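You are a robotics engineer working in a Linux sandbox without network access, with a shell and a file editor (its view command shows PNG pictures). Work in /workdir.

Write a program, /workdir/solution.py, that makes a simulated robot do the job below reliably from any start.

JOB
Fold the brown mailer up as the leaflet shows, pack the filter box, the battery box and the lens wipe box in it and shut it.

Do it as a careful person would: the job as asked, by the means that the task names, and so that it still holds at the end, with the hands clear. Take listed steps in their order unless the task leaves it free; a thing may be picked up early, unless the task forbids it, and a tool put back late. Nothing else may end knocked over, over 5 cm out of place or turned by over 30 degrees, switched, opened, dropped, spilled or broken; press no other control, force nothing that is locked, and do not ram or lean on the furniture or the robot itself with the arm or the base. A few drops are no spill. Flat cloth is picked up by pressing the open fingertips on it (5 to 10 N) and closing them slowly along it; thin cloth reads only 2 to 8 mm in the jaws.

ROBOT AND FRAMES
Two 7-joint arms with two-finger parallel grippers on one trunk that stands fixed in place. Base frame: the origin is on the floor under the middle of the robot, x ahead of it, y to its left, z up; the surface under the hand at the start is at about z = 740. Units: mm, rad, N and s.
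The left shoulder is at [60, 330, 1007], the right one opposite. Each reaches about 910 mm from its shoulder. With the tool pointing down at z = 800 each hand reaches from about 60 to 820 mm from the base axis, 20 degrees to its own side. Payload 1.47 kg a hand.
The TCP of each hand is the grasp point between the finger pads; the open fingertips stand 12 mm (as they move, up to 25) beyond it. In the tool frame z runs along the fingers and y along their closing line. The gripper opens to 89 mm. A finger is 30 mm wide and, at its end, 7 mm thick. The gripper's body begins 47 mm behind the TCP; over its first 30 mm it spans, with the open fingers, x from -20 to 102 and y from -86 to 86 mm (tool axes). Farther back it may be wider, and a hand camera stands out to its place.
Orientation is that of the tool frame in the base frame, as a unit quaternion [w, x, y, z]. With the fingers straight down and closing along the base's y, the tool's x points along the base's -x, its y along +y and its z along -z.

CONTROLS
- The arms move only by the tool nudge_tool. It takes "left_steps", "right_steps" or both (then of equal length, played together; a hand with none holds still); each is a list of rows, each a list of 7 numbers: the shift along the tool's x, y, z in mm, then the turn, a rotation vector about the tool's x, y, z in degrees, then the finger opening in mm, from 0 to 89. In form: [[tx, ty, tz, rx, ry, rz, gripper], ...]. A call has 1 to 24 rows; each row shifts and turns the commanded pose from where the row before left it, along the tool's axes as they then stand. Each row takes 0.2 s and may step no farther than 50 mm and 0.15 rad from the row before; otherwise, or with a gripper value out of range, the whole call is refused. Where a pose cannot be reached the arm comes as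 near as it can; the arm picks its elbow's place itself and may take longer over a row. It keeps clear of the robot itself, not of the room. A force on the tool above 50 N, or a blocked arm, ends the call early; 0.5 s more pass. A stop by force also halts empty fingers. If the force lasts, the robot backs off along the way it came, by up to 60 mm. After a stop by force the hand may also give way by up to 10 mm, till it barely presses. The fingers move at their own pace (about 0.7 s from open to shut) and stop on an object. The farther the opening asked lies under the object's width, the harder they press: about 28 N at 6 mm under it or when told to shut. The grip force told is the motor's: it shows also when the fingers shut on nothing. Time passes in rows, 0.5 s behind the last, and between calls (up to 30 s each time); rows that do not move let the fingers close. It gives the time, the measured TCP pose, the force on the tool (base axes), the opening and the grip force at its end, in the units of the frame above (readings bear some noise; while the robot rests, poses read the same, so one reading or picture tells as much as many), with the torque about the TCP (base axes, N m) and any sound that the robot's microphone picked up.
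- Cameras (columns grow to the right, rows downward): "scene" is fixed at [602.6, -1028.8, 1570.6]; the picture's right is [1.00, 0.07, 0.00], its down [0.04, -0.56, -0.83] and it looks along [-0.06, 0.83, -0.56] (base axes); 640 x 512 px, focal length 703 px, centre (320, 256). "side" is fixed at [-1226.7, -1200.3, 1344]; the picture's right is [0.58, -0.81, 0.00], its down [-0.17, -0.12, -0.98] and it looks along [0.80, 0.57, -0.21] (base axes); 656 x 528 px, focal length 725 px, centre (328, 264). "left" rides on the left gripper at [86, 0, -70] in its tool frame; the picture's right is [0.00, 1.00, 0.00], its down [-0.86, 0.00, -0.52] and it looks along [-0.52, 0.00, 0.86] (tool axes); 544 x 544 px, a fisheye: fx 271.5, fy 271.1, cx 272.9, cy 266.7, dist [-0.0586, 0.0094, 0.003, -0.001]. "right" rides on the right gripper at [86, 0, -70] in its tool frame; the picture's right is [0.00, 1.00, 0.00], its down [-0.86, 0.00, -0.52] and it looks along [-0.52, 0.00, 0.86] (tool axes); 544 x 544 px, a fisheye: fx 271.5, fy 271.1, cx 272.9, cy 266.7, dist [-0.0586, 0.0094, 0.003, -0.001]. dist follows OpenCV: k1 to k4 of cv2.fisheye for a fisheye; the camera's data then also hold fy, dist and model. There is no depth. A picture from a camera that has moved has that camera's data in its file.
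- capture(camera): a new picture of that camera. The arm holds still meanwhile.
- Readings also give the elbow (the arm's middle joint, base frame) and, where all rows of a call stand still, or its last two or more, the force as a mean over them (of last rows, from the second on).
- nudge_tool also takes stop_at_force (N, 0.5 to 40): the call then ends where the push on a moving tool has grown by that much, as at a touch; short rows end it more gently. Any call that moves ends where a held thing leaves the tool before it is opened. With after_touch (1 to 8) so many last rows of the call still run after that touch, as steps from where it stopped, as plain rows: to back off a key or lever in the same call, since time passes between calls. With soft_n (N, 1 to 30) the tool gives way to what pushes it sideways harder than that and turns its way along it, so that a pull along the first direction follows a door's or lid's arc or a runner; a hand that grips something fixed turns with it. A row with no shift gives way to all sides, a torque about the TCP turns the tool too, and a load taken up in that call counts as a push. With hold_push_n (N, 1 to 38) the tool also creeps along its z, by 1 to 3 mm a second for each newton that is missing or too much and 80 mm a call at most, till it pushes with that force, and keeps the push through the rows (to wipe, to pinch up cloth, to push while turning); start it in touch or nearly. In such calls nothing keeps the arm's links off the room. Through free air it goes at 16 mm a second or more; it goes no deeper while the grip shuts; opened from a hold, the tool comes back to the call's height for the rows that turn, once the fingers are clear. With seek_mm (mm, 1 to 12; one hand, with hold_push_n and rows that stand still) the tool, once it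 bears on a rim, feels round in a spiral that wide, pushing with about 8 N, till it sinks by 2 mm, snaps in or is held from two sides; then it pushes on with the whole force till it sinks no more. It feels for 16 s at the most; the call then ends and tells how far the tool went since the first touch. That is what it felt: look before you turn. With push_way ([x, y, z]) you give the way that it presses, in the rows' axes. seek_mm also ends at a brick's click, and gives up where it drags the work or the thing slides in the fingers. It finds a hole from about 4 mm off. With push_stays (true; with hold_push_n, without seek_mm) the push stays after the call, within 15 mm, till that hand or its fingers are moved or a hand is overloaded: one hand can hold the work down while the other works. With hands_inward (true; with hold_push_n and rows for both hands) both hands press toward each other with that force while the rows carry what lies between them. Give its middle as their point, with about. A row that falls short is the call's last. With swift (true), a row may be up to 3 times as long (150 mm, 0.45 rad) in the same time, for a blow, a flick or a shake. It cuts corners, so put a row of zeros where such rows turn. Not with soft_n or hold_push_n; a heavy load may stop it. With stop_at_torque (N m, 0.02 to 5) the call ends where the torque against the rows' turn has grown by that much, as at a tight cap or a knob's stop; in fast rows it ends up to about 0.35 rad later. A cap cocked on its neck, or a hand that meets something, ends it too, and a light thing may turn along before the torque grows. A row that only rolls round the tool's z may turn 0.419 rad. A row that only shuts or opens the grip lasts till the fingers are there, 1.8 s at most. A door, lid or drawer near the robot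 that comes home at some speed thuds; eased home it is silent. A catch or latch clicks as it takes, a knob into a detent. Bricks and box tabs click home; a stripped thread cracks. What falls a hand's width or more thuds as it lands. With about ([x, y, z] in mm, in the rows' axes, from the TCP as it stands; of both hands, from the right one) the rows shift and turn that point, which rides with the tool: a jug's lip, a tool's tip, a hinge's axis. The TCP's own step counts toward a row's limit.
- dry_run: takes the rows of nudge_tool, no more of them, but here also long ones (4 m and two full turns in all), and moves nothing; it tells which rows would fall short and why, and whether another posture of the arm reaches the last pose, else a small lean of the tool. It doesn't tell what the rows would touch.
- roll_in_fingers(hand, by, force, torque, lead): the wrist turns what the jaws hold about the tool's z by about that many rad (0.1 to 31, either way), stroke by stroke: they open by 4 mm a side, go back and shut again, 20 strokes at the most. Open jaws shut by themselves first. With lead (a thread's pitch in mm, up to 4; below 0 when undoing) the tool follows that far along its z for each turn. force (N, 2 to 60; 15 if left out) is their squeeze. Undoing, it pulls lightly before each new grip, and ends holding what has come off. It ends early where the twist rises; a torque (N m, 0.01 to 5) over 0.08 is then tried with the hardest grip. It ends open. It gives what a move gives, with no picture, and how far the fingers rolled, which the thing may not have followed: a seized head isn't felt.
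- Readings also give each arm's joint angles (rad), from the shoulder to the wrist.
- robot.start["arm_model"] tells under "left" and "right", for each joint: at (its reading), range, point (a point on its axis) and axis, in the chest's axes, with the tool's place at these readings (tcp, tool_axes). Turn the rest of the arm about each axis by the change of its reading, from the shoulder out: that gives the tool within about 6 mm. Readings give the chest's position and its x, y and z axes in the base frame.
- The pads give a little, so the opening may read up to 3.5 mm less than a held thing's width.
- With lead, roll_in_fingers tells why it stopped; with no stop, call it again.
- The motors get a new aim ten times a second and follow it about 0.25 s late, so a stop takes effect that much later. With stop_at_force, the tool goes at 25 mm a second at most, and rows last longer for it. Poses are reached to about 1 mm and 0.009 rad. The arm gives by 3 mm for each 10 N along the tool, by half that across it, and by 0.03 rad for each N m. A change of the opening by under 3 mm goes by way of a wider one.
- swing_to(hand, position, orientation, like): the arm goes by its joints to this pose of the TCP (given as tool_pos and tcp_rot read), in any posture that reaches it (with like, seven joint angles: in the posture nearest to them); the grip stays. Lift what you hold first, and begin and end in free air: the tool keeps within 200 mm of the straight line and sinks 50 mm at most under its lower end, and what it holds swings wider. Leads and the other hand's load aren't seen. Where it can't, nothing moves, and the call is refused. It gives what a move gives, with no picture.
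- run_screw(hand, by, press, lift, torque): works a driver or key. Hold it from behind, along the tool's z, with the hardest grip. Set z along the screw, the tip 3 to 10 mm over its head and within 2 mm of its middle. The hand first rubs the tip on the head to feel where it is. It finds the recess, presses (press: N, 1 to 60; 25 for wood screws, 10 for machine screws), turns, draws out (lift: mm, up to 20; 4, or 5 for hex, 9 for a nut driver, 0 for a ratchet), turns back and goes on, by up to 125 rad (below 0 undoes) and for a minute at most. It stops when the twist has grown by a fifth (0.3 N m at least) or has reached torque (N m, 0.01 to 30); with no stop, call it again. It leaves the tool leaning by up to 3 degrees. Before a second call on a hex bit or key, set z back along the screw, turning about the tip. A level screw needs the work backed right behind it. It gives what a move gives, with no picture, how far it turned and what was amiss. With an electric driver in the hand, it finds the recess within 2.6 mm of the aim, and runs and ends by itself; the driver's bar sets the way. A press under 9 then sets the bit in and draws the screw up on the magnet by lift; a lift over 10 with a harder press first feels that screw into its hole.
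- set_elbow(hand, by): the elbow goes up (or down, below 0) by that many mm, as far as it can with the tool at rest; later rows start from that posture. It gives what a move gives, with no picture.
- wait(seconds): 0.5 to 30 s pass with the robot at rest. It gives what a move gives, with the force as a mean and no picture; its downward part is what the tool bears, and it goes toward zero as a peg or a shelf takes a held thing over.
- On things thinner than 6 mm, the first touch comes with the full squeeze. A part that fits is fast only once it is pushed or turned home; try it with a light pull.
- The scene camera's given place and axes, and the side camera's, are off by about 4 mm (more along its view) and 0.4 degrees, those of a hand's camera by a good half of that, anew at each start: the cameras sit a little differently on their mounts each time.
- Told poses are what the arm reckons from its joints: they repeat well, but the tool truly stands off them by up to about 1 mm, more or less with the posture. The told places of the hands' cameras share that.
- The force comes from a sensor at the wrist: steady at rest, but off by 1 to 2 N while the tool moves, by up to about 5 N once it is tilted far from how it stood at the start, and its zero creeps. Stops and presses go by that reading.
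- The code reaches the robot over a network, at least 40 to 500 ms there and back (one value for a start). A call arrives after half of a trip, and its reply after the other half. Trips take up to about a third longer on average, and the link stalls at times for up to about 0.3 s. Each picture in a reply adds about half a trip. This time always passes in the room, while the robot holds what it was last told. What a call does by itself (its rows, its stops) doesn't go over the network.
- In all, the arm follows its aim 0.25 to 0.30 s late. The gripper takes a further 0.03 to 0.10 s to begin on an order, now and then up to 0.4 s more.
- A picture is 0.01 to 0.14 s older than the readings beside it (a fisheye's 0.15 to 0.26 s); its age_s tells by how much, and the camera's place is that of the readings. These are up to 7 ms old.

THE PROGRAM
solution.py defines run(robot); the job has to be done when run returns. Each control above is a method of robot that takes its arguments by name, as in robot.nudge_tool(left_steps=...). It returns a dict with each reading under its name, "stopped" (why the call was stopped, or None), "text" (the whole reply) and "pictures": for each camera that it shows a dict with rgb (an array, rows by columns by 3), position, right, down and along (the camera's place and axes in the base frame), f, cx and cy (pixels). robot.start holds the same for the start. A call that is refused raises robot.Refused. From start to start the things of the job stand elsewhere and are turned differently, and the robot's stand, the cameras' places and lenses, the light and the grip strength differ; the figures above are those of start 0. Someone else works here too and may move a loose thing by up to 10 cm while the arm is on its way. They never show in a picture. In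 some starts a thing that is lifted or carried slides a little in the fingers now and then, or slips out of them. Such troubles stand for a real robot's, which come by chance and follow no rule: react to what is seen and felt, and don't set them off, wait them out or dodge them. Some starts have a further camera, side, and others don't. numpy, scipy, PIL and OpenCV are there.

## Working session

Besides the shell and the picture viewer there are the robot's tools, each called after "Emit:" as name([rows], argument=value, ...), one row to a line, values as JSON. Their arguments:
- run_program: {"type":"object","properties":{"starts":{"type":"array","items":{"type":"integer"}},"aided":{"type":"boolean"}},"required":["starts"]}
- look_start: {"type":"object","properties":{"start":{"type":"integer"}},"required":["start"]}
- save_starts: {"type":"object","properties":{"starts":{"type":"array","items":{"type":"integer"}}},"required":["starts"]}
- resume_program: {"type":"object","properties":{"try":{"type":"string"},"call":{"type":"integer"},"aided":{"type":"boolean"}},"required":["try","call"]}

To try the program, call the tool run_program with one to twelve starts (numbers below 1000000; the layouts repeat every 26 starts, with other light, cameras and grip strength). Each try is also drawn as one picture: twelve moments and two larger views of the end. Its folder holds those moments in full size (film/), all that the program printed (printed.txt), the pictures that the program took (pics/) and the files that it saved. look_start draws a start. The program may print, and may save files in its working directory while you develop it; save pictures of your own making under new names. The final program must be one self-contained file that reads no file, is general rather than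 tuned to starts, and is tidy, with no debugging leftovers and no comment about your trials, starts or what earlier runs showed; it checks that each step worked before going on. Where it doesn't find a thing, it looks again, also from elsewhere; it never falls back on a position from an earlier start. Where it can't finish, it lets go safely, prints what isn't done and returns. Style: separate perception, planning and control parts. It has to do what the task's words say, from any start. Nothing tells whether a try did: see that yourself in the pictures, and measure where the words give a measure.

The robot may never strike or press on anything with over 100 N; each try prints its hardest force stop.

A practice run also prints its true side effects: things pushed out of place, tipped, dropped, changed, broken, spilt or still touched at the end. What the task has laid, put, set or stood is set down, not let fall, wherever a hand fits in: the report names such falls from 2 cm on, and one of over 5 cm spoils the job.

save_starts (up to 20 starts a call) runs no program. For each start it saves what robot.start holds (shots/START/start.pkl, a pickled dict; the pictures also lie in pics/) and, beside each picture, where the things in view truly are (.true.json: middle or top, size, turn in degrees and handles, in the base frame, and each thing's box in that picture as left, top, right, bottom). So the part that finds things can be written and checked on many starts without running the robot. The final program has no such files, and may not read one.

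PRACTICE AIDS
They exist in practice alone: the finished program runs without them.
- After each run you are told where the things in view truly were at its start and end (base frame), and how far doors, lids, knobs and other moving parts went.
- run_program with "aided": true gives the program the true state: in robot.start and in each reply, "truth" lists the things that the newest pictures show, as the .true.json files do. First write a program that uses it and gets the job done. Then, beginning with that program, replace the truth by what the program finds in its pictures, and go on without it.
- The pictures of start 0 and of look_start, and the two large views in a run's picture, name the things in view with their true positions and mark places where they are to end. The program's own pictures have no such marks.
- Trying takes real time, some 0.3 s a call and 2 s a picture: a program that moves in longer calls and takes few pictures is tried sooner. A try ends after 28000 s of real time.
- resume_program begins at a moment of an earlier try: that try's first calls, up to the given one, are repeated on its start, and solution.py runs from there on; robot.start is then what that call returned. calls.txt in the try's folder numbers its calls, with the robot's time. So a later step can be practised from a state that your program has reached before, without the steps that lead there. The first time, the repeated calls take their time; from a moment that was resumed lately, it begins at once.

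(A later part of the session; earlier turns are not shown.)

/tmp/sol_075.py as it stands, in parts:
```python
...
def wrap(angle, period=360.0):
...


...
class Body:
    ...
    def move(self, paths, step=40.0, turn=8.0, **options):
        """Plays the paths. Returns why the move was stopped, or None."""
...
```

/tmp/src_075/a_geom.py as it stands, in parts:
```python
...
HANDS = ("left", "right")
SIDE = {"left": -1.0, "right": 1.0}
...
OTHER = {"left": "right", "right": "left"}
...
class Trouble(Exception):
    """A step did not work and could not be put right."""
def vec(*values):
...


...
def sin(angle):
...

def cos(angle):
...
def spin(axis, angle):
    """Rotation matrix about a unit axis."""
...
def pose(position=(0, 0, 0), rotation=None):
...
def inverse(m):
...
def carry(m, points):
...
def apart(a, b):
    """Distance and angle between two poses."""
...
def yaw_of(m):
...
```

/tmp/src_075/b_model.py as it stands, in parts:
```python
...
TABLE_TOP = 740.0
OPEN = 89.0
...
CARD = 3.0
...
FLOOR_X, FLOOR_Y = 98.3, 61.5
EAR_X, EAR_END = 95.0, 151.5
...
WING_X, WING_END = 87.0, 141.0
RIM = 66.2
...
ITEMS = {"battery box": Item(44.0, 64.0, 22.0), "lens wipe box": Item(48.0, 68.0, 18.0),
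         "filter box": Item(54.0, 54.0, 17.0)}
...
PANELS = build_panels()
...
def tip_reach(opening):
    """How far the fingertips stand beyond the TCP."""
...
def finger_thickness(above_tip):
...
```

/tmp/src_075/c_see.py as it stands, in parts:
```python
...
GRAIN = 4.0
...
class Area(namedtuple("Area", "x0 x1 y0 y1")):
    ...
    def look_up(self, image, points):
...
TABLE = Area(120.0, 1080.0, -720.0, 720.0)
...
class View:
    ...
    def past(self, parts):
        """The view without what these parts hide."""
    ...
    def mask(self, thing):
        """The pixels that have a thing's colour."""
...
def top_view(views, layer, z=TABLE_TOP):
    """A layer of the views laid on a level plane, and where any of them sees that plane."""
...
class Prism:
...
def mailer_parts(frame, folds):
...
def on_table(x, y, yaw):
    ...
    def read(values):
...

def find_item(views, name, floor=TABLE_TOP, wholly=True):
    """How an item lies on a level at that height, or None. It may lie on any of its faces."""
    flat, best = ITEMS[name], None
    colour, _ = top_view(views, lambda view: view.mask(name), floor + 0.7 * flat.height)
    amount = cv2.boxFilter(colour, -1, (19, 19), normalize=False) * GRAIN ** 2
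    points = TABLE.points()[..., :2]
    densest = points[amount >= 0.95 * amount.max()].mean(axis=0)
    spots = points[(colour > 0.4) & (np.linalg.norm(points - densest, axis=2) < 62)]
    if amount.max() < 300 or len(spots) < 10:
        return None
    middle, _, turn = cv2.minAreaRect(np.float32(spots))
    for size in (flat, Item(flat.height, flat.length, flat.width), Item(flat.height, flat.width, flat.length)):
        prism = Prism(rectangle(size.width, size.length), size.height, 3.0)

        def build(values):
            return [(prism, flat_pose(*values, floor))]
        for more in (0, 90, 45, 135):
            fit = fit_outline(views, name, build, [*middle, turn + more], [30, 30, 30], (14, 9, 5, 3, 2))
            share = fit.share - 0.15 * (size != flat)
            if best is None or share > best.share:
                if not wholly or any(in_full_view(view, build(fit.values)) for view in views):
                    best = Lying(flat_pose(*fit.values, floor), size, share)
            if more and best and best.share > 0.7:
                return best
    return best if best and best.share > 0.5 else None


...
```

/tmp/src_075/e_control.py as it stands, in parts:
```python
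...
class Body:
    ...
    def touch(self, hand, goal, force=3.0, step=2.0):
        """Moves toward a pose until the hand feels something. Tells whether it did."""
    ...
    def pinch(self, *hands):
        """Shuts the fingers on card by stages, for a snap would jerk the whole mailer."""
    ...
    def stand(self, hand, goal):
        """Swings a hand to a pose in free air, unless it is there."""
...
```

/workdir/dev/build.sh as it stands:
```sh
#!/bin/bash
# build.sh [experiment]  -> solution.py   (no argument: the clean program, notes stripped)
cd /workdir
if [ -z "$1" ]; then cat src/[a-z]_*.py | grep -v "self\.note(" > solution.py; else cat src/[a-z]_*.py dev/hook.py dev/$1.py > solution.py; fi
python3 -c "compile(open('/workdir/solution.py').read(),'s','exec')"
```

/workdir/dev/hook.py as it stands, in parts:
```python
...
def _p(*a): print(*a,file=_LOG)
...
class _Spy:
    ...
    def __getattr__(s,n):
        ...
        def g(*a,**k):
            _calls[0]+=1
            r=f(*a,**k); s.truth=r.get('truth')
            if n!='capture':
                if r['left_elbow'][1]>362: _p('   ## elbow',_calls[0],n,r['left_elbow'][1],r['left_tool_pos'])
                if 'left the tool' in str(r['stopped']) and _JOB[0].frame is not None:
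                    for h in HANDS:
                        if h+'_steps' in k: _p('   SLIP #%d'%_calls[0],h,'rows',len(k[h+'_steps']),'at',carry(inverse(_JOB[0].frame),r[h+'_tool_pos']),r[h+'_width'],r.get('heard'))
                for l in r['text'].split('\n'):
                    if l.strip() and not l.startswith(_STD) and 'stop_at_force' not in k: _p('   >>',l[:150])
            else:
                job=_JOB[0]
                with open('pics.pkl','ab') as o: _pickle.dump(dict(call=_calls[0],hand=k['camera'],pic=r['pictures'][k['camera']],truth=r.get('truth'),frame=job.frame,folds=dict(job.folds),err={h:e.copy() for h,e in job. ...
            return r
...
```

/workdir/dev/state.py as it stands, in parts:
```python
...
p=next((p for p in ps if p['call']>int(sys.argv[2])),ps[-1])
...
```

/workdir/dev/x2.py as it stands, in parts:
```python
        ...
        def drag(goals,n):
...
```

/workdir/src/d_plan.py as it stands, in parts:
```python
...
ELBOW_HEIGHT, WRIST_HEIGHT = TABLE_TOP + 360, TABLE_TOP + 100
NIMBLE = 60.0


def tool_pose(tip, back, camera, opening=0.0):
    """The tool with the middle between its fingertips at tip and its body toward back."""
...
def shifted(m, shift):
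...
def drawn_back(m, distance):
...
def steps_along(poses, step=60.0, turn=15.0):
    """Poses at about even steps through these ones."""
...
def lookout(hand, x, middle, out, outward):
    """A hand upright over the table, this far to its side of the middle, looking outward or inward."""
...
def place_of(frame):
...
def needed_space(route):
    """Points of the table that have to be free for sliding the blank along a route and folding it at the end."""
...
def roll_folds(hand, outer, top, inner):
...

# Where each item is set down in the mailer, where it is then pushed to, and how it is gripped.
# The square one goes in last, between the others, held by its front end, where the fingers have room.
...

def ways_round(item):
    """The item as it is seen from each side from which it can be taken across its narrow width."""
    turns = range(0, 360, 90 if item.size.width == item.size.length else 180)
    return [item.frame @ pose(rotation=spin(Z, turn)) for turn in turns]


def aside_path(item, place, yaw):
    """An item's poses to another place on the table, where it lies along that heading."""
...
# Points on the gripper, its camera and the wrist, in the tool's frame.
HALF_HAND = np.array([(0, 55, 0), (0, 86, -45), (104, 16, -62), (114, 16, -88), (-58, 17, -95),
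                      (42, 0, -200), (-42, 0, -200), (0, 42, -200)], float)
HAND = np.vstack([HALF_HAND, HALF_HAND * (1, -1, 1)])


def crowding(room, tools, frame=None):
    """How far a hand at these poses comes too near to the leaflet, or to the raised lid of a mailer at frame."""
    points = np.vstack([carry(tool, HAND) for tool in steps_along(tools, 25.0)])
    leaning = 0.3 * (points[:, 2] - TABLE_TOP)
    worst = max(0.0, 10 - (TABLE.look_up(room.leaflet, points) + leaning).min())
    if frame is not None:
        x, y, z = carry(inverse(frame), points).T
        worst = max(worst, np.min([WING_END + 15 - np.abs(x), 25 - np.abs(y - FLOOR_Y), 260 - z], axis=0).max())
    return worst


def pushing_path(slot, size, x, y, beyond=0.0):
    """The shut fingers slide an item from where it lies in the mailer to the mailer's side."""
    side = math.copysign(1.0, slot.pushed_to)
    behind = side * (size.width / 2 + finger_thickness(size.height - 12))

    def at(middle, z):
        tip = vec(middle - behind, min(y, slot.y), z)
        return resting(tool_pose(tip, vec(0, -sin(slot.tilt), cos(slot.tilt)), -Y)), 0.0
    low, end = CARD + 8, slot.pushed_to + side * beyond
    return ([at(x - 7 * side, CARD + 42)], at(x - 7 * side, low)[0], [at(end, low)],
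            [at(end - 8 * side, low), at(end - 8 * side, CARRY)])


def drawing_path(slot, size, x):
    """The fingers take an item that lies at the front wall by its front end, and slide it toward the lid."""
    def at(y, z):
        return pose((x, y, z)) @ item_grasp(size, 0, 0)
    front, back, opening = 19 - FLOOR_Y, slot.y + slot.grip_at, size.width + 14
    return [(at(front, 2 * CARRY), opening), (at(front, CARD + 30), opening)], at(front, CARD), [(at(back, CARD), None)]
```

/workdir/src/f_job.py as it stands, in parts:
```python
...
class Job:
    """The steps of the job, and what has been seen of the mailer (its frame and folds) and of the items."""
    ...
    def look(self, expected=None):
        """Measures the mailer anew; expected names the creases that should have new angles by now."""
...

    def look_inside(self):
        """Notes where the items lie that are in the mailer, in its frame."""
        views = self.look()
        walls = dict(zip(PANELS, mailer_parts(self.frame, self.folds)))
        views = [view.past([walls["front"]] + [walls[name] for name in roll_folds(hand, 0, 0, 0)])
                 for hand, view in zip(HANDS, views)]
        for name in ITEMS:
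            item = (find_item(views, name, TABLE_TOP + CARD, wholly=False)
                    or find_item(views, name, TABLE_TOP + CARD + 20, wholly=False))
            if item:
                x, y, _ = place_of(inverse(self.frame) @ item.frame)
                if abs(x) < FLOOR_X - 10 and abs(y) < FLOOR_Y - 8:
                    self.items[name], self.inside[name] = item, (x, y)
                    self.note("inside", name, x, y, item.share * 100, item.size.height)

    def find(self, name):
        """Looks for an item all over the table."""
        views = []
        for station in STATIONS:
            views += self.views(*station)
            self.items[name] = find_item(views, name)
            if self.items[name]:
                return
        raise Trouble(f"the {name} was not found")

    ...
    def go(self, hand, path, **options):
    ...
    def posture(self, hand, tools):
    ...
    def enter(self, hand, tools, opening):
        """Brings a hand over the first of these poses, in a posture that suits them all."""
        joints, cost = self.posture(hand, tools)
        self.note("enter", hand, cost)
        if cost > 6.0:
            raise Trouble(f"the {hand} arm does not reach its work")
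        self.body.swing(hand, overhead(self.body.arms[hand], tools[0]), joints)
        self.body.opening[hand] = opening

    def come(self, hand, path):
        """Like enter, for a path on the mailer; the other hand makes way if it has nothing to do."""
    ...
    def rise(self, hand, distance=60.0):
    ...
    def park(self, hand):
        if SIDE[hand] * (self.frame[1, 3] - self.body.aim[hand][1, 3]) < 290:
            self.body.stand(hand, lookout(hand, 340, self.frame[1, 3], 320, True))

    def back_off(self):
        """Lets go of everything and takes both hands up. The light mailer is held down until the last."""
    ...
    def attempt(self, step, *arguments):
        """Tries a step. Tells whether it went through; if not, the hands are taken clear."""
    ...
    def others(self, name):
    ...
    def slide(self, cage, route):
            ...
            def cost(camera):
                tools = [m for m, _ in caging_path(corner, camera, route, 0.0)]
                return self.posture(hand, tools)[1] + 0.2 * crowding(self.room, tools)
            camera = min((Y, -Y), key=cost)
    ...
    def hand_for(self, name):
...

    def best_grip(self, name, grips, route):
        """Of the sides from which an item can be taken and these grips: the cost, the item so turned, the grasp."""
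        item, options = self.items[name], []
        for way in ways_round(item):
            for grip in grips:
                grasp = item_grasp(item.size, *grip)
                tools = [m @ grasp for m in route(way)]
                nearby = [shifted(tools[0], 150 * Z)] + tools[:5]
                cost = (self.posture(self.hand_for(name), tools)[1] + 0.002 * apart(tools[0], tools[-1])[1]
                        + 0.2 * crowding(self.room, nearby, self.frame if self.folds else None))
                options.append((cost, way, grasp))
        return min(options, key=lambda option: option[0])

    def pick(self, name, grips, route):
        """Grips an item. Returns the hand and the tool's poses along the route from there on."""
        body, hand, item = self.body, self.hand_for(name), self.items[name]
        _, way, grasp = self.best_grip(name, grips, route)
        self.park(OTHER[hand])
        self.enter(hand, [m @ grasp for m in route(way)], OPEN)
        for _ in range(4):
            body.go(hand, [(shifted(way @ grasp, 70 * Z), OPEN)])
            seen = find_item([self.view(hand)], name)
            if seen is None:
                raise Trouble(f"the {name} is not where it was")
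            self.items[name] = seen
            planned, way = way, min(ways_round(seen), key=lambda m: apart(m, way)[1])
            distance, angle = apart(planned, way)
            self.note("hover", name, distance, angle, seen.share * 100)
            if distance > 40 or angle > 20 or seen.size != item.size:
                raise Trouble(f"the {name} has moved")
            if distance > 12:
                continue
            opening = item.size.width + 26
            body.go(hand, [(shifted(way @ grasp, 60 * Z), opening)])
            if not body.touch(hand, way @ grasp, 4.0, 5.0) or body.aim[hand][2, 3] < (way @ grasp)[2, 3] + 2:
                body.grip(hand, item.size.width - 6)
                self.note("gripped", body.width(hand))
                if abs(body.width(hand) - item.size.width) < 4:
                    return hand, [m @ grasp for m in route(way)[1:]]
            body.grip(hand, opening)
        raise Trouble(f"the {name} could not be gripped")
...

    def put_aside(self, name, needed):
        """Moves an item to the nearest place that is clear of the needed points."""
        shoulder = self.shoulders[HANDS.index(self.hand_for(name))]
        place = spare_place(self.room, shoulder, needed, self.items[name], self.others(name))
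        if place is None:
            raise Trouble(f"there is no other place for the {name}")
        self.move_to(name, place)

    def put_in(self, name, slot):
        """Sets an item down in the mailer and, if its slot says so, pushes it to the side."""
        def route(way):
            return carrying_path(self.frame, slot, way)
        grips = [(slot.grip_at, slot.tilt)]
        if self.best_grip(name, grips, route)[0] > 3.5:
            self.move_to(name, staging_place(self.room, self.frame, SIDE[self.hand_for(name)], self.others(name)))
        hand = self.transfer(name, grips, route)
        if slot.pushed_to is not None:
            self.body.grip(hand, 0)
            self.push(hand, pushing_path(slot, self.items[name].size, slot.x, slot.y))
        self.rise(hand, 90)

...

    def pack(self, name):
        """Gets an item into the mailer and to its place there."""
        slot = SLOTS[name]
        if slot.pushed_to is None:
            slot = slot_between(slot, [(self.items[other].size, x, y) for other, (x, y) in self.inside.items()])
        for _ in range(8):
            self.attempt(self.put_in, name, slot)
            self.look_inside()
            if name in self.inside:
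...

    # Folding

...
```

```bash
cd /workdir && cat > /tmp/p.py <<'EOF'
def patch(path, pairs):
    s=open(path).read()
    for a,b in pairs:
        assert s.count(a)==1,(path,a,s.count(a))
        s=s.replace(a,b)
    open(path,'w').write(s)
def between(path,a,b,new):
    s=open(path).read(); assert s.count(a)==1 and s.count(b)==1,(a,b,s.count(a),s.count(b))
    i,j=s.index(a),s.index(b); assert i<j
    open(path,'w').write(s[:i]+new+s[j:])
EOF
cat > /tmp/e1.py <<'EOF'
exec(open('/tmp/p.py').read())
between('src/c_see.py','def find_item(views, name,','    middle, _, turn = cv2.minAreaRect','''def colour_patch(views, name, z):
    """The points of a level plane where the largest patch of an item's colour shows, or None."""
    colour, _ = top_view(views, lambda view: view.mask(name), z)
    amount = cv2.boxFilter(colour, -1, (19, 19), normalize=False) * GRAIN ** 2
    points = TABLE.points()[..., :2]
    densest = points[amount >= 0.95 * amount.max()].mean(axis=0)
    spots = points[(colour > 0.4) & (np.linalg.norm(points - densest, axis=2) < 62)]
    return spots if amount.max() >= 300 and len(spots) >= 10 else None


def find_item(views, name, floor=TABLE_TOP, wholly=True):
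    """How an item lies on a level at that height, or None. It may lie on any of its faces."""
    flat, best = ITEMS[name], None
    spots = colour_patch(views, name, floor + 0.7 * flat.height)
    if spots is None:
        return None
''')
between('src/d_plan.py','# Where each item is set down in the mailer','def ways_round','''# How an item is gripped: how far from its middle, how far the tool leans toward its camera, and by which faces.
Grip = namedtuple("Grip", "at tilt lengthwise", defaults=[False])
PLAIN_GRIPS = [Grip(0, 10), Grip(0, -10)]
ALL_GRIPS = [grip._replace(lengthwise=lengthwise) for grip in PLAIN_GRIPS + [Grip(-4, -30), Grip(-8, -50)]
             for lengthwise in (False, True)]

# Where each item is set down in the mailer, where it is then pushed to, and how it is gripped.
# The square one goes in last, between the others, held by its front end, where the fingers have room.
Slot = namedtuple("Slot", "x y pushed_to grip")
SLOTS = {"lens wipe box": Slot(14, 19, 54.5, Grip(0, 13)), "battery box": Slot(-26, 21, -56.5, Grip(0, 13)),
         "filter box": Slot(-2, -11, None, Grip(-22, 0))}
SKIM, CARRY = 38.0, 84.0


def slot_between(slot, neighbours):
    """The slot fitted to the widest gap between items (size, x, y), as far from the tuck flap as the fingers can go."""
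    lefts, rights = zip(*sorted((x - size.width / 2, x + size.width / 2) for size, x, _ in neighbours))
    gap = max(zip((-WING_X, *rights), (*lefts, WING_X)), key=lambda gap: gap[1] - gap[0])
    front = min(y - size.length / 2 for size, _, y in neighbours)
    return slot._replace(x=float(np.clip(np.mean(gap), -18, 18)), y=float(np.clip(front - 18 - slot.grip.at, -16, -6)))


def span(size, grip):
    return size.length if grip.lengthwise else size.width


def item_grasp(size, grip):
    """The tool that grips an item, in the item's frame."""
    tip = vec(0, grip.at, max(3.8, size.height - 20) + 15 * abs(sin(grip.tilt)))
    tool = tool_pose(tip, vec(0, -sin(grip.tilt), cos(grip.tilt)), -Y, span(size, grip))
    return pose(rotation=spin(Z, 90 * grip.lengthwise)) @ tool


''')
between('src/d_plan.py','def crowding(','def pushing_path','''# A box that a hand has to keep out of: it stands on the origin of its frame.
Block = namedtuple("Block", "frame half_width half_length height")


def item_block(item):
    return Block(item.frame, item.size.width / 2, item.size.length / 2, item.size.height)


def mailer_blocks(frame):
    """The folded mailer and its raised lid."""
    return [Block(frame, FLOOR_X + 4, FLOOR_Y + 3, RIM), Block(frame @ pose(FLOOR_Y * Y), WING_END + 3, 9, 250)]


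def crowding(room, tools, opening=0.0, blocks=()):
    """How badly a hand at these poses would crowd the leaflet or these blocks."""
    fingers = [(x, side * (opening / 2 + finger_thickness(up)), tip_reach(opening) - up)
               for x in (-15, 0, 15) for side in (1, -1) for up in (0, 20, 45)]
    points = np.vstack([carry(tool, np.vstack([HAND, fingers])) for tool in steps_along(tools, 25.0)])
    leaning = 0.3 * (points[:, 2] - TABLE_TOP)
    worst = 0.2 * max(0.0, 10 - (TABLE.look_up(room.leaflet, points) + leaning).min())
    for frame, *extent in blocks:
        depth = (extent - np.abs(carry(inverse(frame), points))).min(axis=1).max()
        worst = max(worst, 0.7 * (depth + 5))
    return worst


def dragging_path(hand, distance):
    """A hand takes its side wall from above and drags the mailer sideways."""
    def at(moved, z, opening):
        return tool_pose(vec(SIDE[hand] * EAR_X + moved, -20, z), Z, -Y, opening), opening
    return [at(0, 150, 36), at(0, RIM + 10, 36)], at(0, RIM - 16, 10)[0], [at(distance, RIM - 16, 10)[0]]


''')
patch('src/d_plan.py',[
("HALF_HAND = np.array([(0, 55, 0), (0, 86, -45),","HALF_HAND = np.array([(0, 86, -45),"),
("""HALF_HAND * (1, -1, 1)])


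# A box""","""HALF_HAND * (1, -1, 1)])

# A box"""),
("vec(0, -sin(slot.tilt), cos(slot.tilt))","vec(0, -sin(slot.grip.tilt), cos(slot.grip.tilt))"),
("item_grasp(size, 0, 0)","item_grasp(size, Grip(0, 0))"),
("slot.y + slot.grip_at","slot.y + slot.grip.at"),
("NIMBLE = 60.0\n","NIMBLE = 60.0\n# Strains up to which an arm works at ease, and at all.\nEASY, BEARABLE = 3.5, 6.0\n"),
])
between('src/f_job.py','    def look_inside(self):','    def find(self, name):','''    def look_inside(self, name):
        """Measures where the packed items and this one lie in the mailer's frame. Returns this one's place, or None."""
        views = self.look()
        walls = dict(zip(PANELS, mailer_parts(self.frame, self.folds)))
        views = [view.past([walls["front"]] + [walls[panel] for panel in roll_folds(hand, 0, 0, 0)])
                 for hand, view in zip(HANDS, views)]
        places = {}
        for sought in {name, *self.inside}:
            item = (find_item(views, sought, TABLE_TOP + CARD, wholly=False)
                    or find_item(views, sought, TABLE_TOP + CARD + 20, wholly=False))
            spots = item.frame[None, :2, 3] if item else colour_patch(views, sought, TABLE_TOP + 30)
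            if spots is not None:
                x, y, _ = carry(inverse(self.frame), vec(*spots.mean(axis=0), TABLE_TOP))
                places[sought] = x, y
                self.note("inside", sought, x, y, item.share * 100 if item else "blob", item.size.height if item else "")
                if abs(x) < FLOOR_X - 10 and abs(y) < FLOOR_Y - 8:
                    self.items[sought], self.inside[sought] = item or self.items[sought], (x, y)
        return places.get(name)

''')
between('src/f_job.py','    def best_grip(self','    def put_aside(self','''    def best_grip(self, name, grips, route):
        """Of the sides from which an item can be taken and these grips: the cost, the item so turned, the grip."""
        item, options = self.items[name], []
        blocks = [item_block(other) for other in self.others(name)] + (mailer_blocks(self.frame) if self.folds else [])
        for way in ways_round(item):
            for grip in grips:
                tools = [m @ item_grasp(item.size, grip) for m in route(way)]
                nearby = [drawn_back(tools[0], 150)] + tools[:5]
                cost = (self.posture(self.hand_for(name), tools)[1] + 0.002 * apart(tools[0], tools[-1])[1]
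                        + crowding(self.room, nearby, min(OPEN, span(item.size, grip) + 26), blocks))
                options.append((cost, way, grip))
        return min(options, key=lambda option: option[0])

    def pick(self, name, grips, route):
        """Grips an item. Returns the hand and the tool's poses along the route from there on."""
        body, hand, item = self.body, self.hand_for(name), self.items[name]
        cost, way, grip = self.best_grip(name, grips, route)
        self.note("grip", name, cost, *grip)
        grasp, width = item_grasp(item.size, grip), span(item.size, grip)
        self.park(OTHER[hand])
        self.enter(hand, [m @ grasp for m in route(way)], OPEN)
        for _ in range(4):
            body.go(hand, [(drawn_back(way @ grasp, 70), OPEN)])
            seen = find_item([self.view(hand)], name)
            if seen is None:
                raise Trouble(f"the {name} is not where it was")
            self.items[name] = seen
            planned, way = way, min(ways_round(seen), key=lambda m: apart(m, way)[1])
            distance, angle = apart(planned, way)
            self.note("hover", name, distance, angle, seen.share * 100)
            if distance > 40 or angle > 20 or seen.size != item.size:
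                raise Trouble(f"the {name} has moved")
            if distance > 12:
                continue
            body.go(hand, [(drawn_back(way @ grasp, 60), width + 26)])
            if not body.touch(hand, way @ grasp, 4.0, 5.0) or body.aim[hand][2, 3] < (way @ grasp)[2, 3] + 2:
                body.grip(hand, width - 6)
                self.note("gripped", body.width(hand))
                if abs(body.width(hand) - width) < 4:
                    return hand, [m @ grasp for m in route(way)[1:]]
            body.grip(hand, width + 26)
        raise Trouble(f"the {name} could not be gripped")

    def transfer(self, name, grips, route):
        """Carries an item along a route and sets it down by feel, for it may have slid in the fingers."""
        body = self.body
        hand, tools = self.pick(name, grips, route)
        width = body.width(hand)
        body.go(hand, [(m, None) for m in tools[:-1]], step=25)
        if abs(body.width(hand) - width) > 4:
            raise Trouble(f"the {name} slipped out")
        if not body.touch(hand, shifted(tools[-1], 26 * Z), 8.0, 5.0):
            body.touch(hand, shifted(tools[-1], -3 * Z), step=4.0)
        self.note("set down", body.aim[hand][:3, 3] - tools[-1][:3, 3], body.width(hand))
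        body.grip(hand, width + 9)
        body.go(hand, [(shifted(body.aim[hand], 45 * Z), None)], step=15)
        return hand

    def spare_place(self, name, needed):
        shoulder = self.shoulders[HANDS.index(self.hand_for(name))]
        place = spare_place(self.room, shoulder, needed, self.items[name], self.others(name))
        if place is None:
            raise Trouble(f"there is no other place for the {name}")
        return place

    def shift(self, name, grips, place, yaw):
        self.rise(self.transfer(name, grips, lambda way: aside_path(way, place, yaw)))
        self.items[name] = self.items[name]._replace(frame=on_table(*place, yaw))

    def move_to(self, name, place):
        """Moves an item to a place on the table, turned so that its hand takes it up again easily.

        One that lies far off or hemmed in is first brought into the open, by whichever grip gets at it."""
        yaw = -90 - 40 * SIDE[self.hand_for(name)]
        if self.best_grip(name, PLAIN_GRIPS, lambda way: aside_path(way, place, yaw))[0] > EASY:
            open_place = self.spare_place(name, needed_space(place_of(self.frame)[None]))
            self.shift(name, ALL_GRIPS, open_place, yaw_of(self.items[name].frame))
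        self.shift(name, PLAIN_GRIPS, place, yaw)

''')
between('src/f_job.py','    def put_aside(self','    def put_in(self','''    def put_aside(self, name, needed):
        """Moves an item to the nearest place that is clear of the needed points."""
        self.move_to(name, self.spare_place(name, needed))

''')
between('src/f_job.py','    def pack(self, name):','    # Folding','''    def drag(self, distance):
        """Drags the folded mailer this far to its right."""
        body, hand = self.body, "right" if distance > 0 else "left"
        over, astride, there = dragging_path(hand, distance)
        self.come(hand, over + [(m, 0.0) for m in there])
        self.go(hand, over)
        if body.touch(hand, self.frame @ astride, 4.0, 5.0):
            raise Trouble("a finger came down on something in the mailer")
        body.pinch(hand)
        self.go(hand, [(m, 0.0) for m in there], step=8)
        self.frame = self.frame @ pose(distance * X)
        body.grip(hand, 30)
        self.rise(hand)

    def get_in(self, name, slot):
        """Gets an item into the mailer. If it comes to lie against a side wall, the mailer makes room for a while."""
        home = self.frame
        for _ in range(8):
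            self.attempt(self.put_in, name, slot)
            place = self.look_inside(name)
            if name in self.inside:
                break
            if place and abs(place[0]) < 175 and abs(place[1]) < 130:
                self.attempt(self.drag, -math.copysign(70.0, place[0]))
                self.look()
            self.find(name)
        else:
            raise Trouble(f"the {name} could not be packed")
        way_home = place_of(inverse(self.frame) @ home)[0]
        if abs(way_home) > 30:
            self.attempt(self.drag, way_home)
            self.look_inside(name)

    def pack(self, name):
        """Gets an item into the mailer and, where the fingers have room for that, to its place there."""
        slot = SLOTS[name]
        if slot.pushed_to is None:
            slot = slot_between(slot, [(self.items[other].size, x, y) for other, (x, y) in self.inside.items()])
        self.get_in(name, slot)
        for _ in range(3):
            x, y = self.inside[name]
            short = 0.0 if slot.pushed_to is None else (slot.pushed_to - x) * math.copysign(1.0, slot.pushed_to)
            if 3 < short < 70:
                self.attempt(self.push_on, name, x, y, short if short < 8 else 0.0)
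            elif slot.pushed_to is None and y < slot.y - 4 and abs(x) < 22:
                self.attempt(self.draw_back, name, slot, x)
            else:
                break
            self.look_inside(name)

''')
patch('src/f_job.py',[
("0.2 * crowding(self.room, tools)","crowding(self.room, tools, OPEN)"),
("if cost > 6.0:","if cost > BEARABLE:"),
("""        grips = [(slot.grip_at, slot.tilt)]
        if self.best_grip(name, grips, route)[0] > 3.5:""","""        if self.best_grip(name, [slot.grip], route)[0] > EASY:"""),
("hand = self.transfer(name, grips, route)\n        if slot","hand = self.transfer(name, [slot.grip], route)\n        if slot"),
("self.body.stand(hand, lookout(hand, 340, self.frame[1, 3], 320, True))","self.body.stand(hand, lookout(hand, 340, min(self.frame[1, 3], 20.0), 320, True))"),
])
EOF
python3 /tmp/e1.py && dev/build.sh && python3 /tmp/lint.py; cat dev/state.py; cat dev/x0.py | head
```

```text
unused def run
unused local pick cost
no doc: ['pose', 'run', 'misses', 'cost', 'spare_place', 'push', 'fold_ear']
"""state.py RUN CALL -> prints a restore() for experiments, with what the job knew after that call"""
import pickle,sys,numpy as np
f=open(f'/workdir/runs/{sys.argv[1]}/pics.pkl','rb'); ps=[]
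while True:
    try: ps.append(pickle.load(f))
    except EOFError: break
p=next((p for p in ps if p['call']>int(sys.argv[2])),ps[-1])
print(f'''
def restore(robot):
    job=Job(robot)
    job.frame=np.array({np.round(p['frame'],6).tolist()})
    job.folds={ {k:round(float(v),1) for k,v in p['folds'].items()} }
    job.errors={{h:np.array(e) for h,e in { {h:np.round(e,3).tolist() for h,e in p['err'].items()} }.items()}}
    return job
''')
```

```bash
cd /workdir && cat > /tmp/e2.py <<'EOF'
exec(open('/tmp/p.py').read())
patch('src/f_job.py',[
("""        cost, way, grip = self.best_grip(name, grips, route)
        self.note("grip", name, cost, *grip)
""","""        _, way, grip = self.best_grip(name, grips, route)
"""),
("""        width = body.width(hand)
        body.go(hand, [(m, None) for m in tools[:-1]], step=25)
""","""        width, above = body.width(hand), min(48.0, tools[-2][2, 3] - tools[-1][2, 3])
        body.go(hand, [(m, None) for m in tools[:-1]] + [(shifted(tools[-1], above * Z), None)], step=25)
"""),
("""    def spare_place(self, name, needed):
""","""    def place_clear_of(self, name, needed):
"""),
("self.spare_place(name, needed_space(","self.place_clear_of(name, needed_space("),
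("self.move_to(name, self.spare_place(name, needed))","self.move_to(name, self.place_clear_of(name, needed))"),
])
EOF
python3 /tmp/e2.py; cat >> dev/hook.py <<'EOF'
_bg=Job.best_grip
def _best(self,name,grips,route):
    r=_bg(self,name,grips,route); _p('      grip',name[:3],len(grips),'cost %.1f'%r[0],tuple(r[2])); return r
Job.best_grip=_best
def rel(job,name):
    for t in job.body.robot.truth or []:
        if t['name']==name:
            p=carry(inverse(job.frame),t['centre']); return '%s %.0f,%.0f,%.0f y%.0f t%.0f'%(name[:3],*p,wrap(t['yaw']-yaw_of(job.frame),180),t['tilt'] or 0)
    return name[:3]+' unseen'
_li=Job.look_inside
def _inside(self,name):
    r=_li(self,name); _p('      TRUE',rel(self,name)); return r
Job.look_inside=_inside
EOF
sed -i "s/if 'left the tool' in str(r\['stopped'\]) and _JOB\[0\].frame is not None:/if 'left the tool' in str(r['stopped']) and _JOB[0].frame is not None and max(k.get('right_steps',[[0]])[0][-1],k.get('left_steps',[[0]])[0][-1]) in (38,42,48):/" dev/hook.py
cat > dev/x6.py <<'EOF'


import random
_transfer=Job.transfer; _todo={}
def _slipping(self,name,grips,route):
    last=route(self.items[name].frame)[-1]
    if name not in _todo or last[2,3]<TABLE_TOP+1: return _transfer(self,name,grips,route)
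    at=_todo.pop(name); body=self.body
    hand,tools=self.pick(name,grips,route); w=body.width(hand)
    off=inverse(tools[-1])@last
    dense=steps_along(tools[:-1],25.0,8.0)
    k=next((i for i,m in enumerate(dense) if i>2 and abs(carry(inverse(self.frame),(m@off)[:3,3])[0])<at),len(dense)-1)
    body.move({hand:[(m,None) for m in dense[:k]]+[(m,w+8) for m in dense[k:k+3]]},step=30,turn=8.5)
    _p('   EMULATED SLIP',name,round(at))
    raise Trouble('emulated slip')
Job.transfer=_slipping
_packing=Job.packing
def _troubled(self):
    rng=random.Random(int(self.body.reading['time']*1000))
    kind=rng.choice(['far','far','touching','none']); n=rng.choice(['lens wipe box','battery box']); o=[m for m in ('lens wipe box','battery box') if m!=n][0]
    try:
        if kind=='far':
            p=vec(rng.uniform(810,870),rng.uniform(-430,-300))
            if np.linalg.norm(p-self.items[o].frame[:2,3])>90: self.shift(n,ALL_GRIPS,p,yaw_of(self.items[n].frame)); _p('   PLACED far',n,p)
        if kind=='touching':
            f=self.items[o].frame; ps=[carry(f,vec(s*66,0,0))[:2] for s in (1,-1)]; p=max(ps,key=lambda p:p[1])
            self.shift(n,PLAIN_GRIPS,p,yaw_of(f)+90); _p('   PLACED touching',n,p)
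    except Trouble: self.back_off()
    self.find(n)
    for name in ITEMS: _todo[name]=rng.uniform(70,180)
    _packing(self)
Job.packing=_troubled
EOF
dev/build.sh; python3 /tmp/lint.py; dev/build.sh x6
```

```text
unused def run
no doc: ['pose', 'run', 'misses', 'cost', 'place_clear_of', 'push', 'fold_ear']
```

Emit:
run_program(starts=[112,113,114,115,116,117,118,119,120,121], aided=true)

```text
start 112: the program ran to its end; ended at 1609 s after 608 calls; force stops 0; side effects: none; picture: runs/077_start112/film.png
truly, at the start (base frame, mm): brown mailer middle [519.0, -3.0, 741.0], turned -88.0 degrees; filter box middle [422.0, 283.0, 748.0], turned 164.0 degrees; brown mailer inside top [523.0, -2.0, 743.0], turned -88.0 degrees; battery box middle [412.0, -294.0, 751.0], turned -157.0 degrees; lens wipe box middle [686.0, -254.0, 749.0], turned 56.0 degrees; brown mailer left front ear middle [423.0, 116.0, 741.0], turned to -0.0 degrees (shut 90.0, open 0.0); brown mailer left outer wall middle [515.0, 127.0, 741.0], turned to 0.0 degrees (shut 90.0, open 0.0); brown mailer left wall top middle [513.0, 162.0, 741.0], turned to 0.0 degrees (shut 90.0, open 0.0); brown mailer left inner wall middle [512.0, 196.0, 741.0], turned to 0.0 degrees (shut 90.0, open 0.0); brown mailer front wall middle [426.0, -6.0, 741.0], turned to 0.0 degrees (shut 90.0, open 0.0); brown mailer right front ear middle [432.0, -128.0, 741.0], turned to -0.0 degrees (shut 90.0, open 0.0); brown mailer left back ear middle [606.0, 123.0, 741.0], turned to 0.0 degrees (shut 90.0, open 0.0); brown mailer right wall top middle [525.0, -167.0, 741.0], turned to 0.0 degrees (shut 90.0, open 0.0); brown mailer right inner wall middle [526.0, -202.0, 741.0], turned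 to 0.0 degrees (shut 90.0, open 0.0); brown mailer right outer wall middle [524.0, -133.0, 741.0], turned to 0.0 degrees (shut 90.0, open 0.0); brown mailer back wall middle [612.0, 1.0, 741.0], turned to -0.0 degrees (shut 90.0, open 0.0)
truly, at the end (base frame, mm): brown mailer middle [505.0, -25.0, 741.0], turned -87.0 degrees; filter box middle [488.0, -21.0, 751.0], turned 3.0 degrees; brown mailer inside top [509.0, -24.0, 743.0], turned -87.0 degrees; battery box middle [520.0, 36.0, 754.0], turned -87.0 degrees; lens wipe box middle [523.0, -76.0, 752.0], turned 94.0 degrees; brown mailer left wall top middle [500.0, 70.0, 805.0], turned to 82.4 degrees (shut 90.0, open 0.0); brown mailer right wall top middle [511.0, -120.0, 805.0], turned to 83.6 degrees (shut 90.0, open 0.0); brown mailer left front ear middle [466.0, 68.0, 772.0], turned to 89.6 degrees (shut 90.0, open 0.0); brown mailer left lid wing middle [501.0, 63.0, 781.0], turned to 88.3 degrees (shut 90.0, open 0.0); brown mailer right front ear middle [477.0, -122.0, 772.0], turned to 89.6 degrees (shut 90.0, open 0.0); brown mailer right lid wing middle [511.0, -112.0, 781.0], turned to 87.9 degrees (shut 90.0, open 0.0); brown mailer lid middle [507.0, -25.0, 805.0], turned to 89.7 degrees (shut 90.0, open 0.0); brown mailer left inner wall middle [500.0, 67.0, 774.0], turned to 97.5 degrees (shut 90.0, open 0.0); brown mailer left outer wall middle [500.0, 74.0, 773.0], turned to 89.6 degrees (shut 90.0, open 0.0); brown mailer right inner wall middle [510.0, -116.0, 774.0], turned to 96.8 degrees (shut 90.0, open 0.0); brown mailer right outer wall middle [511.0, -123.0, 773.0], turned to 89.6 degrees (shut 90.0, open 0.0)
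truly, parts that move: brown mailer left front ear turns from 90 (shut) to 0 (open) degrees: -0 at the start, -1.7 to 144.1 on the way, 89.6 at the end; brown mailer left outer wall turns from 90 (shut) to 0 (open) degrees: 0 at the start, -0.1 to 90.5 on the way, 89.6 at the end; brown mailer left wall top turns from 90 (shut) to 0 (open) degrees: 0 at the start, -2.3 to 88.8 on the way, 82.4 at the end; brown mailer left inner wall turns from 90 (shut) to 0 (open) degrees: 0 at the start, 0 to 140.3 on the way, 97.5 at the end; brown mailer front wall turns from 90 (shut) to 0 (open) degrees: 0 at the start, -0.1 to 135.6 on the way, 90.3 at the end; brown mailer right front ear turns from 90 (shut) to 0 (open) degrees: -0 at the start, -0.3 to 146.5 on the way, 89.6 at the end; brown mailer left back ear turns from 90 (shut) to 0 (open) degrees: 0 at the start, -1.2 to 144.9 on the way, 89.6 at the end; brown mailer right wall top turns from 90 (shut) to 0 (open) degrees: 0 at the start, -2.9 to 91.8 on the way, 83.6 at the end
Trying again: emulated slip.
Trying again: emulated slip.
Trying again: emulated slip.
The mailer is folded, packed and shut.

start 113: the program ran to its end; ended at 1513 s after 617 calls; force stops 0; side effects: none; picture: runs/077_start113/film.png
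truly, at the start (base frame, mm): brown mailer middle [537.0, -25.0, 741.0], turned -107.0 degrees; filter box middle [496.0, 381.0, 748.0], turned -44.0 degrees; brown mailer inside top [541.0, -27.0, 743.0], turned -107.0 degrees; battery box middle [419.0, -314.0, 751.0], turned -45.0 degrees; lens wipe box middle [545.0, -373.0, 749.0], turned 75.0 degrees; brown mailer left front ear middle [485.0, 118.0, 741.0], turned to -0.0 degrees (shut 90.0, open 0.0); brown mailer right inner wall middle [479.0, -216.0, 741.0], turned to 0.0 degrees (shut 90.0, open 0.0); brown mailer left outer wall middle [575.0, 99.0, 741.0], turned to 0.0 degrees (shut 90.0, open 0.0); brown mailer left wall top middle [585.0, 132.0, 741.0], turned to 0.0 degrees (shut 90.0, open 0.0); brown mailer front wall middle [448.0, 2.0, 741.0], turned to 0.0 degrees (shut 90.0, open 0.0); brown mailer left inner wall middle [595.0, 165.0, 741.0], turned to 0.0 degrees (shut 90.0, open 0.0); brown mailer right wall top middle [489.0, -183.0, 741.0], turned to 0.0 degrees (shut 90.0, open 0.0); brown mailer right front ear middle [413.0, -116.0, 741.0], turned to -0.0 degrees (shut 90.0, open 0.0); brown mailer right outer wall middle [499.0, -150.0, 741.0], turned to 0.0 degrees (shut 90.0, open 0.0); brown mailer right back ear middle [589.0, -169.0, 741.0], turned to 0.0 degrees (shut 90.0, open 0.0); brown mailer left back ear middle [660.0, 65.0, 741.0], turned to 0.0 degrees (shut 90.0, open 0.0)
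truly, at the end (base frame, mm): brown mailer middle [506.0, -29.0, 741.0], turned -89.0 degrees; filter box middle [487.0, -25.0, 751.0], turned -88.0 degrees; brown mailer inside top [510.0, -29.0, 743.0], turned -89.0 degrees; battery box middle [515.0, 30.0, 754.0], turned 91.0 degrees; lens wipe box middle [518.0, -84.0, 752.0], turned 95.0 degrees; brown mailer left wall top middle [504.0, 66.0, 805.0], turned to 84.1 degrees (shut 90.0, open 0.0); brown mailer right wall top middle [508.0, -124.0, 805.0], turned to 82.0 degrees (shut 90.0, open 0.0); brown mailer left front ear middle [469.0, 65.0, 773.0], turned to 89.5 degrees (shut 90.0, open 0.0); brown mailer right front ear middle [473.0, -125.0, 773.0], turned to 89.5 degrees (shut 90.0, open 0.0); brown mailer left lid wing middle [505.0, 59.0, 781.0], turned to 87.9 degrees (shut 90.0, open 0.0); brown mailer right lid wing middle [509.0, -116.0, 781.0], turned to 88.9 degrees (shut 90.0, open 0.0); brown mailer lid middle [508.0, -29.0, 804.0], turned to 90.5 degrees (shut 90.0, open 0.0); brown mailer left inner wall middle [504.0, 63.0, 774.0], turned to 96.3 degrees (shut 90.0, open 0.0); brown mailer left outer wall middle [504.0, 70.0, 773.0], turned to 89.6 degrees (shut 90.0, open 0.0); brown mailer right inner wall middle [508.0, -120.0, 774.0], turned to 97.5 degrees (shut 90.0, open 0.0); brown mailer right outer wall middle [509.0, -127.0, 773.0], turned to 89.6 degrees (shut 90.0, open 0.0)
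truly, parts that move: brown mailer left front ear turns from 90 (shut) to 0 (open) degrees: -0 at the start, -1.4 to 148 on the way, 89.5 at the end; brown mailer right inner wall turns from 90 (shut) to 0 (open) degrees: 0 at the start, 0 to 140.1 on the way, 97.5 at the end; brown mailer left outer wall turns from 90 (shut) to 0 (open) degrees: 0 at the start, -0.3 to 90.5 on the way, 89.6 at the end; brown mailer left wall top turns from 90 (shut) to 0 (open) degrees: 0 at the start, -2.1 to 89.9 on the way, 84.1 at the end; brown mailer front wall turns from 90 (shut) to 0 (open) degrees: 0 at the start, 0 to 135.4 on the way, 87.8 at the end; brown mailer left inner wall turns from 90 (shut) to 0 (open) degrees: 0 at the start, 0 to 139.8 on the way, 96.3 at the end; brown mailer right wall top turns from 90 (shut) to 0 (open) degrees: 0 at the start, -2.7 to 88.7 on the way, 82 at the end; brown mailer right front ear turns from 90 (shut) to 0 (open) degrees: -0 at the start, -0.4 to 148.1 on the way, 89.5 at the end
Trying again: the battery box is not where it was.
Trying again: emulated slip.
Trying again: emulated slip.
Trying again: emulated slip.
The mailer is folded, packed and shut.

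start 114: the program ran to its end; ended at 1566 s after 640 calls; force stops 0; side effects: none; picture: runs/077_start114/film.png
truly, at the start (base frame, mm): brown mailer middle [514.0, 81.0, 741.0], turned -117.0 degrees; filter box middle [436.0, 343.0, 748.0], turned -174.0 degrees; brown mailer inside top [517.0, 79.0, 743.0], turned -117.0 degrees; battery box middle [519.0, -264.0, 751.0], turned -40.0 degrees; lens wipe box middle [750.0, -253.0, 749.0], turned 94.0 degrees; brown mailer left front ear middle [488.0, 232.0, 741.0], turned to -0.0 degrees (shut 90.0, open 0.0); brown mailer left outer wall middle [573.0, 197.0, 741.0], turned to 0.0 degrees (shut 90.0, open 0.0); brown mailer left wall top middle [589.0, 228.0, 741.0], turned to 0.0 degrees (shut 90.0, open 0.0); brown mailer front wall middle [431.0, 123.0, 741.0], turned to 0.0 degrees (shut 90.0, open 0.0); brown mailer left inner wall middle [604.0, 258.0, 741.0], turned to 0.0 degrees (shut 90.0, open 0.0); brown mailer left back ear middle [651.0, 148.0, 741.0], turned to 0.0 degrees (shut 90.0, open 0.0); brown mailer back wall middle [597.0, 38.0, 741.0], turned to -0.0 degrees (shut 90.0, open 0.0); brown mailer right lid wing middle [629.0, -102.0, 741.0], turned to 0.0 degrees (shut 90.0, open 0.0); brown mailer right back ear middle [540.0, -70.0, 741.0], turned to 0.0 degrees (shut 90.0, open 0.0); brown mailer right inner wall middle [423.0, -97.0, 741.0], turned to 0.0 degrees (shut 90.0, open 0.0); brown mailer right front ear middle [376.0, 14.0, 741.0], turned to -0.0 degrees (shut 90.0, open 0.0)
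truly, at the end (base frame, mm): brown mailer middle [500.0, -34.0, 741.0], turned -89.0 degrees; filter box middle [484.0, -30.0, 770.0], turned -110.0 degrees; brown mailer inside top [504.0, -34.0, 743.0], turned -89.0 degrees; battery box middle [513.0, 24.0, 754.0], turned 91.0 degrees; lens wipe box middle [510.0, -87.0, 752.0], turned -88.0 degrees; brown mailer left wall top middle [498.0, 61.0, 805.0], turned to 83.5 degrees (shut 90.0, open 0.0); brown mailer right wall top middle [501.0, -129.0, 805.0], turned to 82.4 degrees (shut 90.0, open 0.0); brown mailer left front ear middle [465.0, 60.0, 771.0], turned to 89.6 degrees (shut 90.0, open 0.0); brown mailer right front ear middle [468.0, -130.0, 771.0], turned to 89.6 degrees (shut 90.0, open 0.0); brown mailer left lid wing middle [499.0, 53.0, 781.0], turned to 88.3 degrees (shut 90.0, open 0.0); brown mailer right lid wing middle [502.0, -122.0, 781.0], turned to 88.6 degrees (shut 90.0, open 0.0); brown mailer lid middle [502.0, -34.0, 805.0], turned to 90.3 degrees (shut 90.0, open 0.0); brown mailer left inner wall middle [498.0, 57.0, 774.0], turned to 96.4 degrees (shut 90.0, open 0.0); brown mailer left outer wall middle [498.0, 64.0, 773.0], turned to 89.6 degrees (shut 90.0, open 0.0); brown mailer right inner wall middle [501.0, -126.0, 774.0], turned to 97.3 degrees (shut 90.0, open 0.0); brown mailer right outer wall middle [501.0, -133.0, 773.0], turned to 89.6 degrees (shut 90.0, open 0.0)
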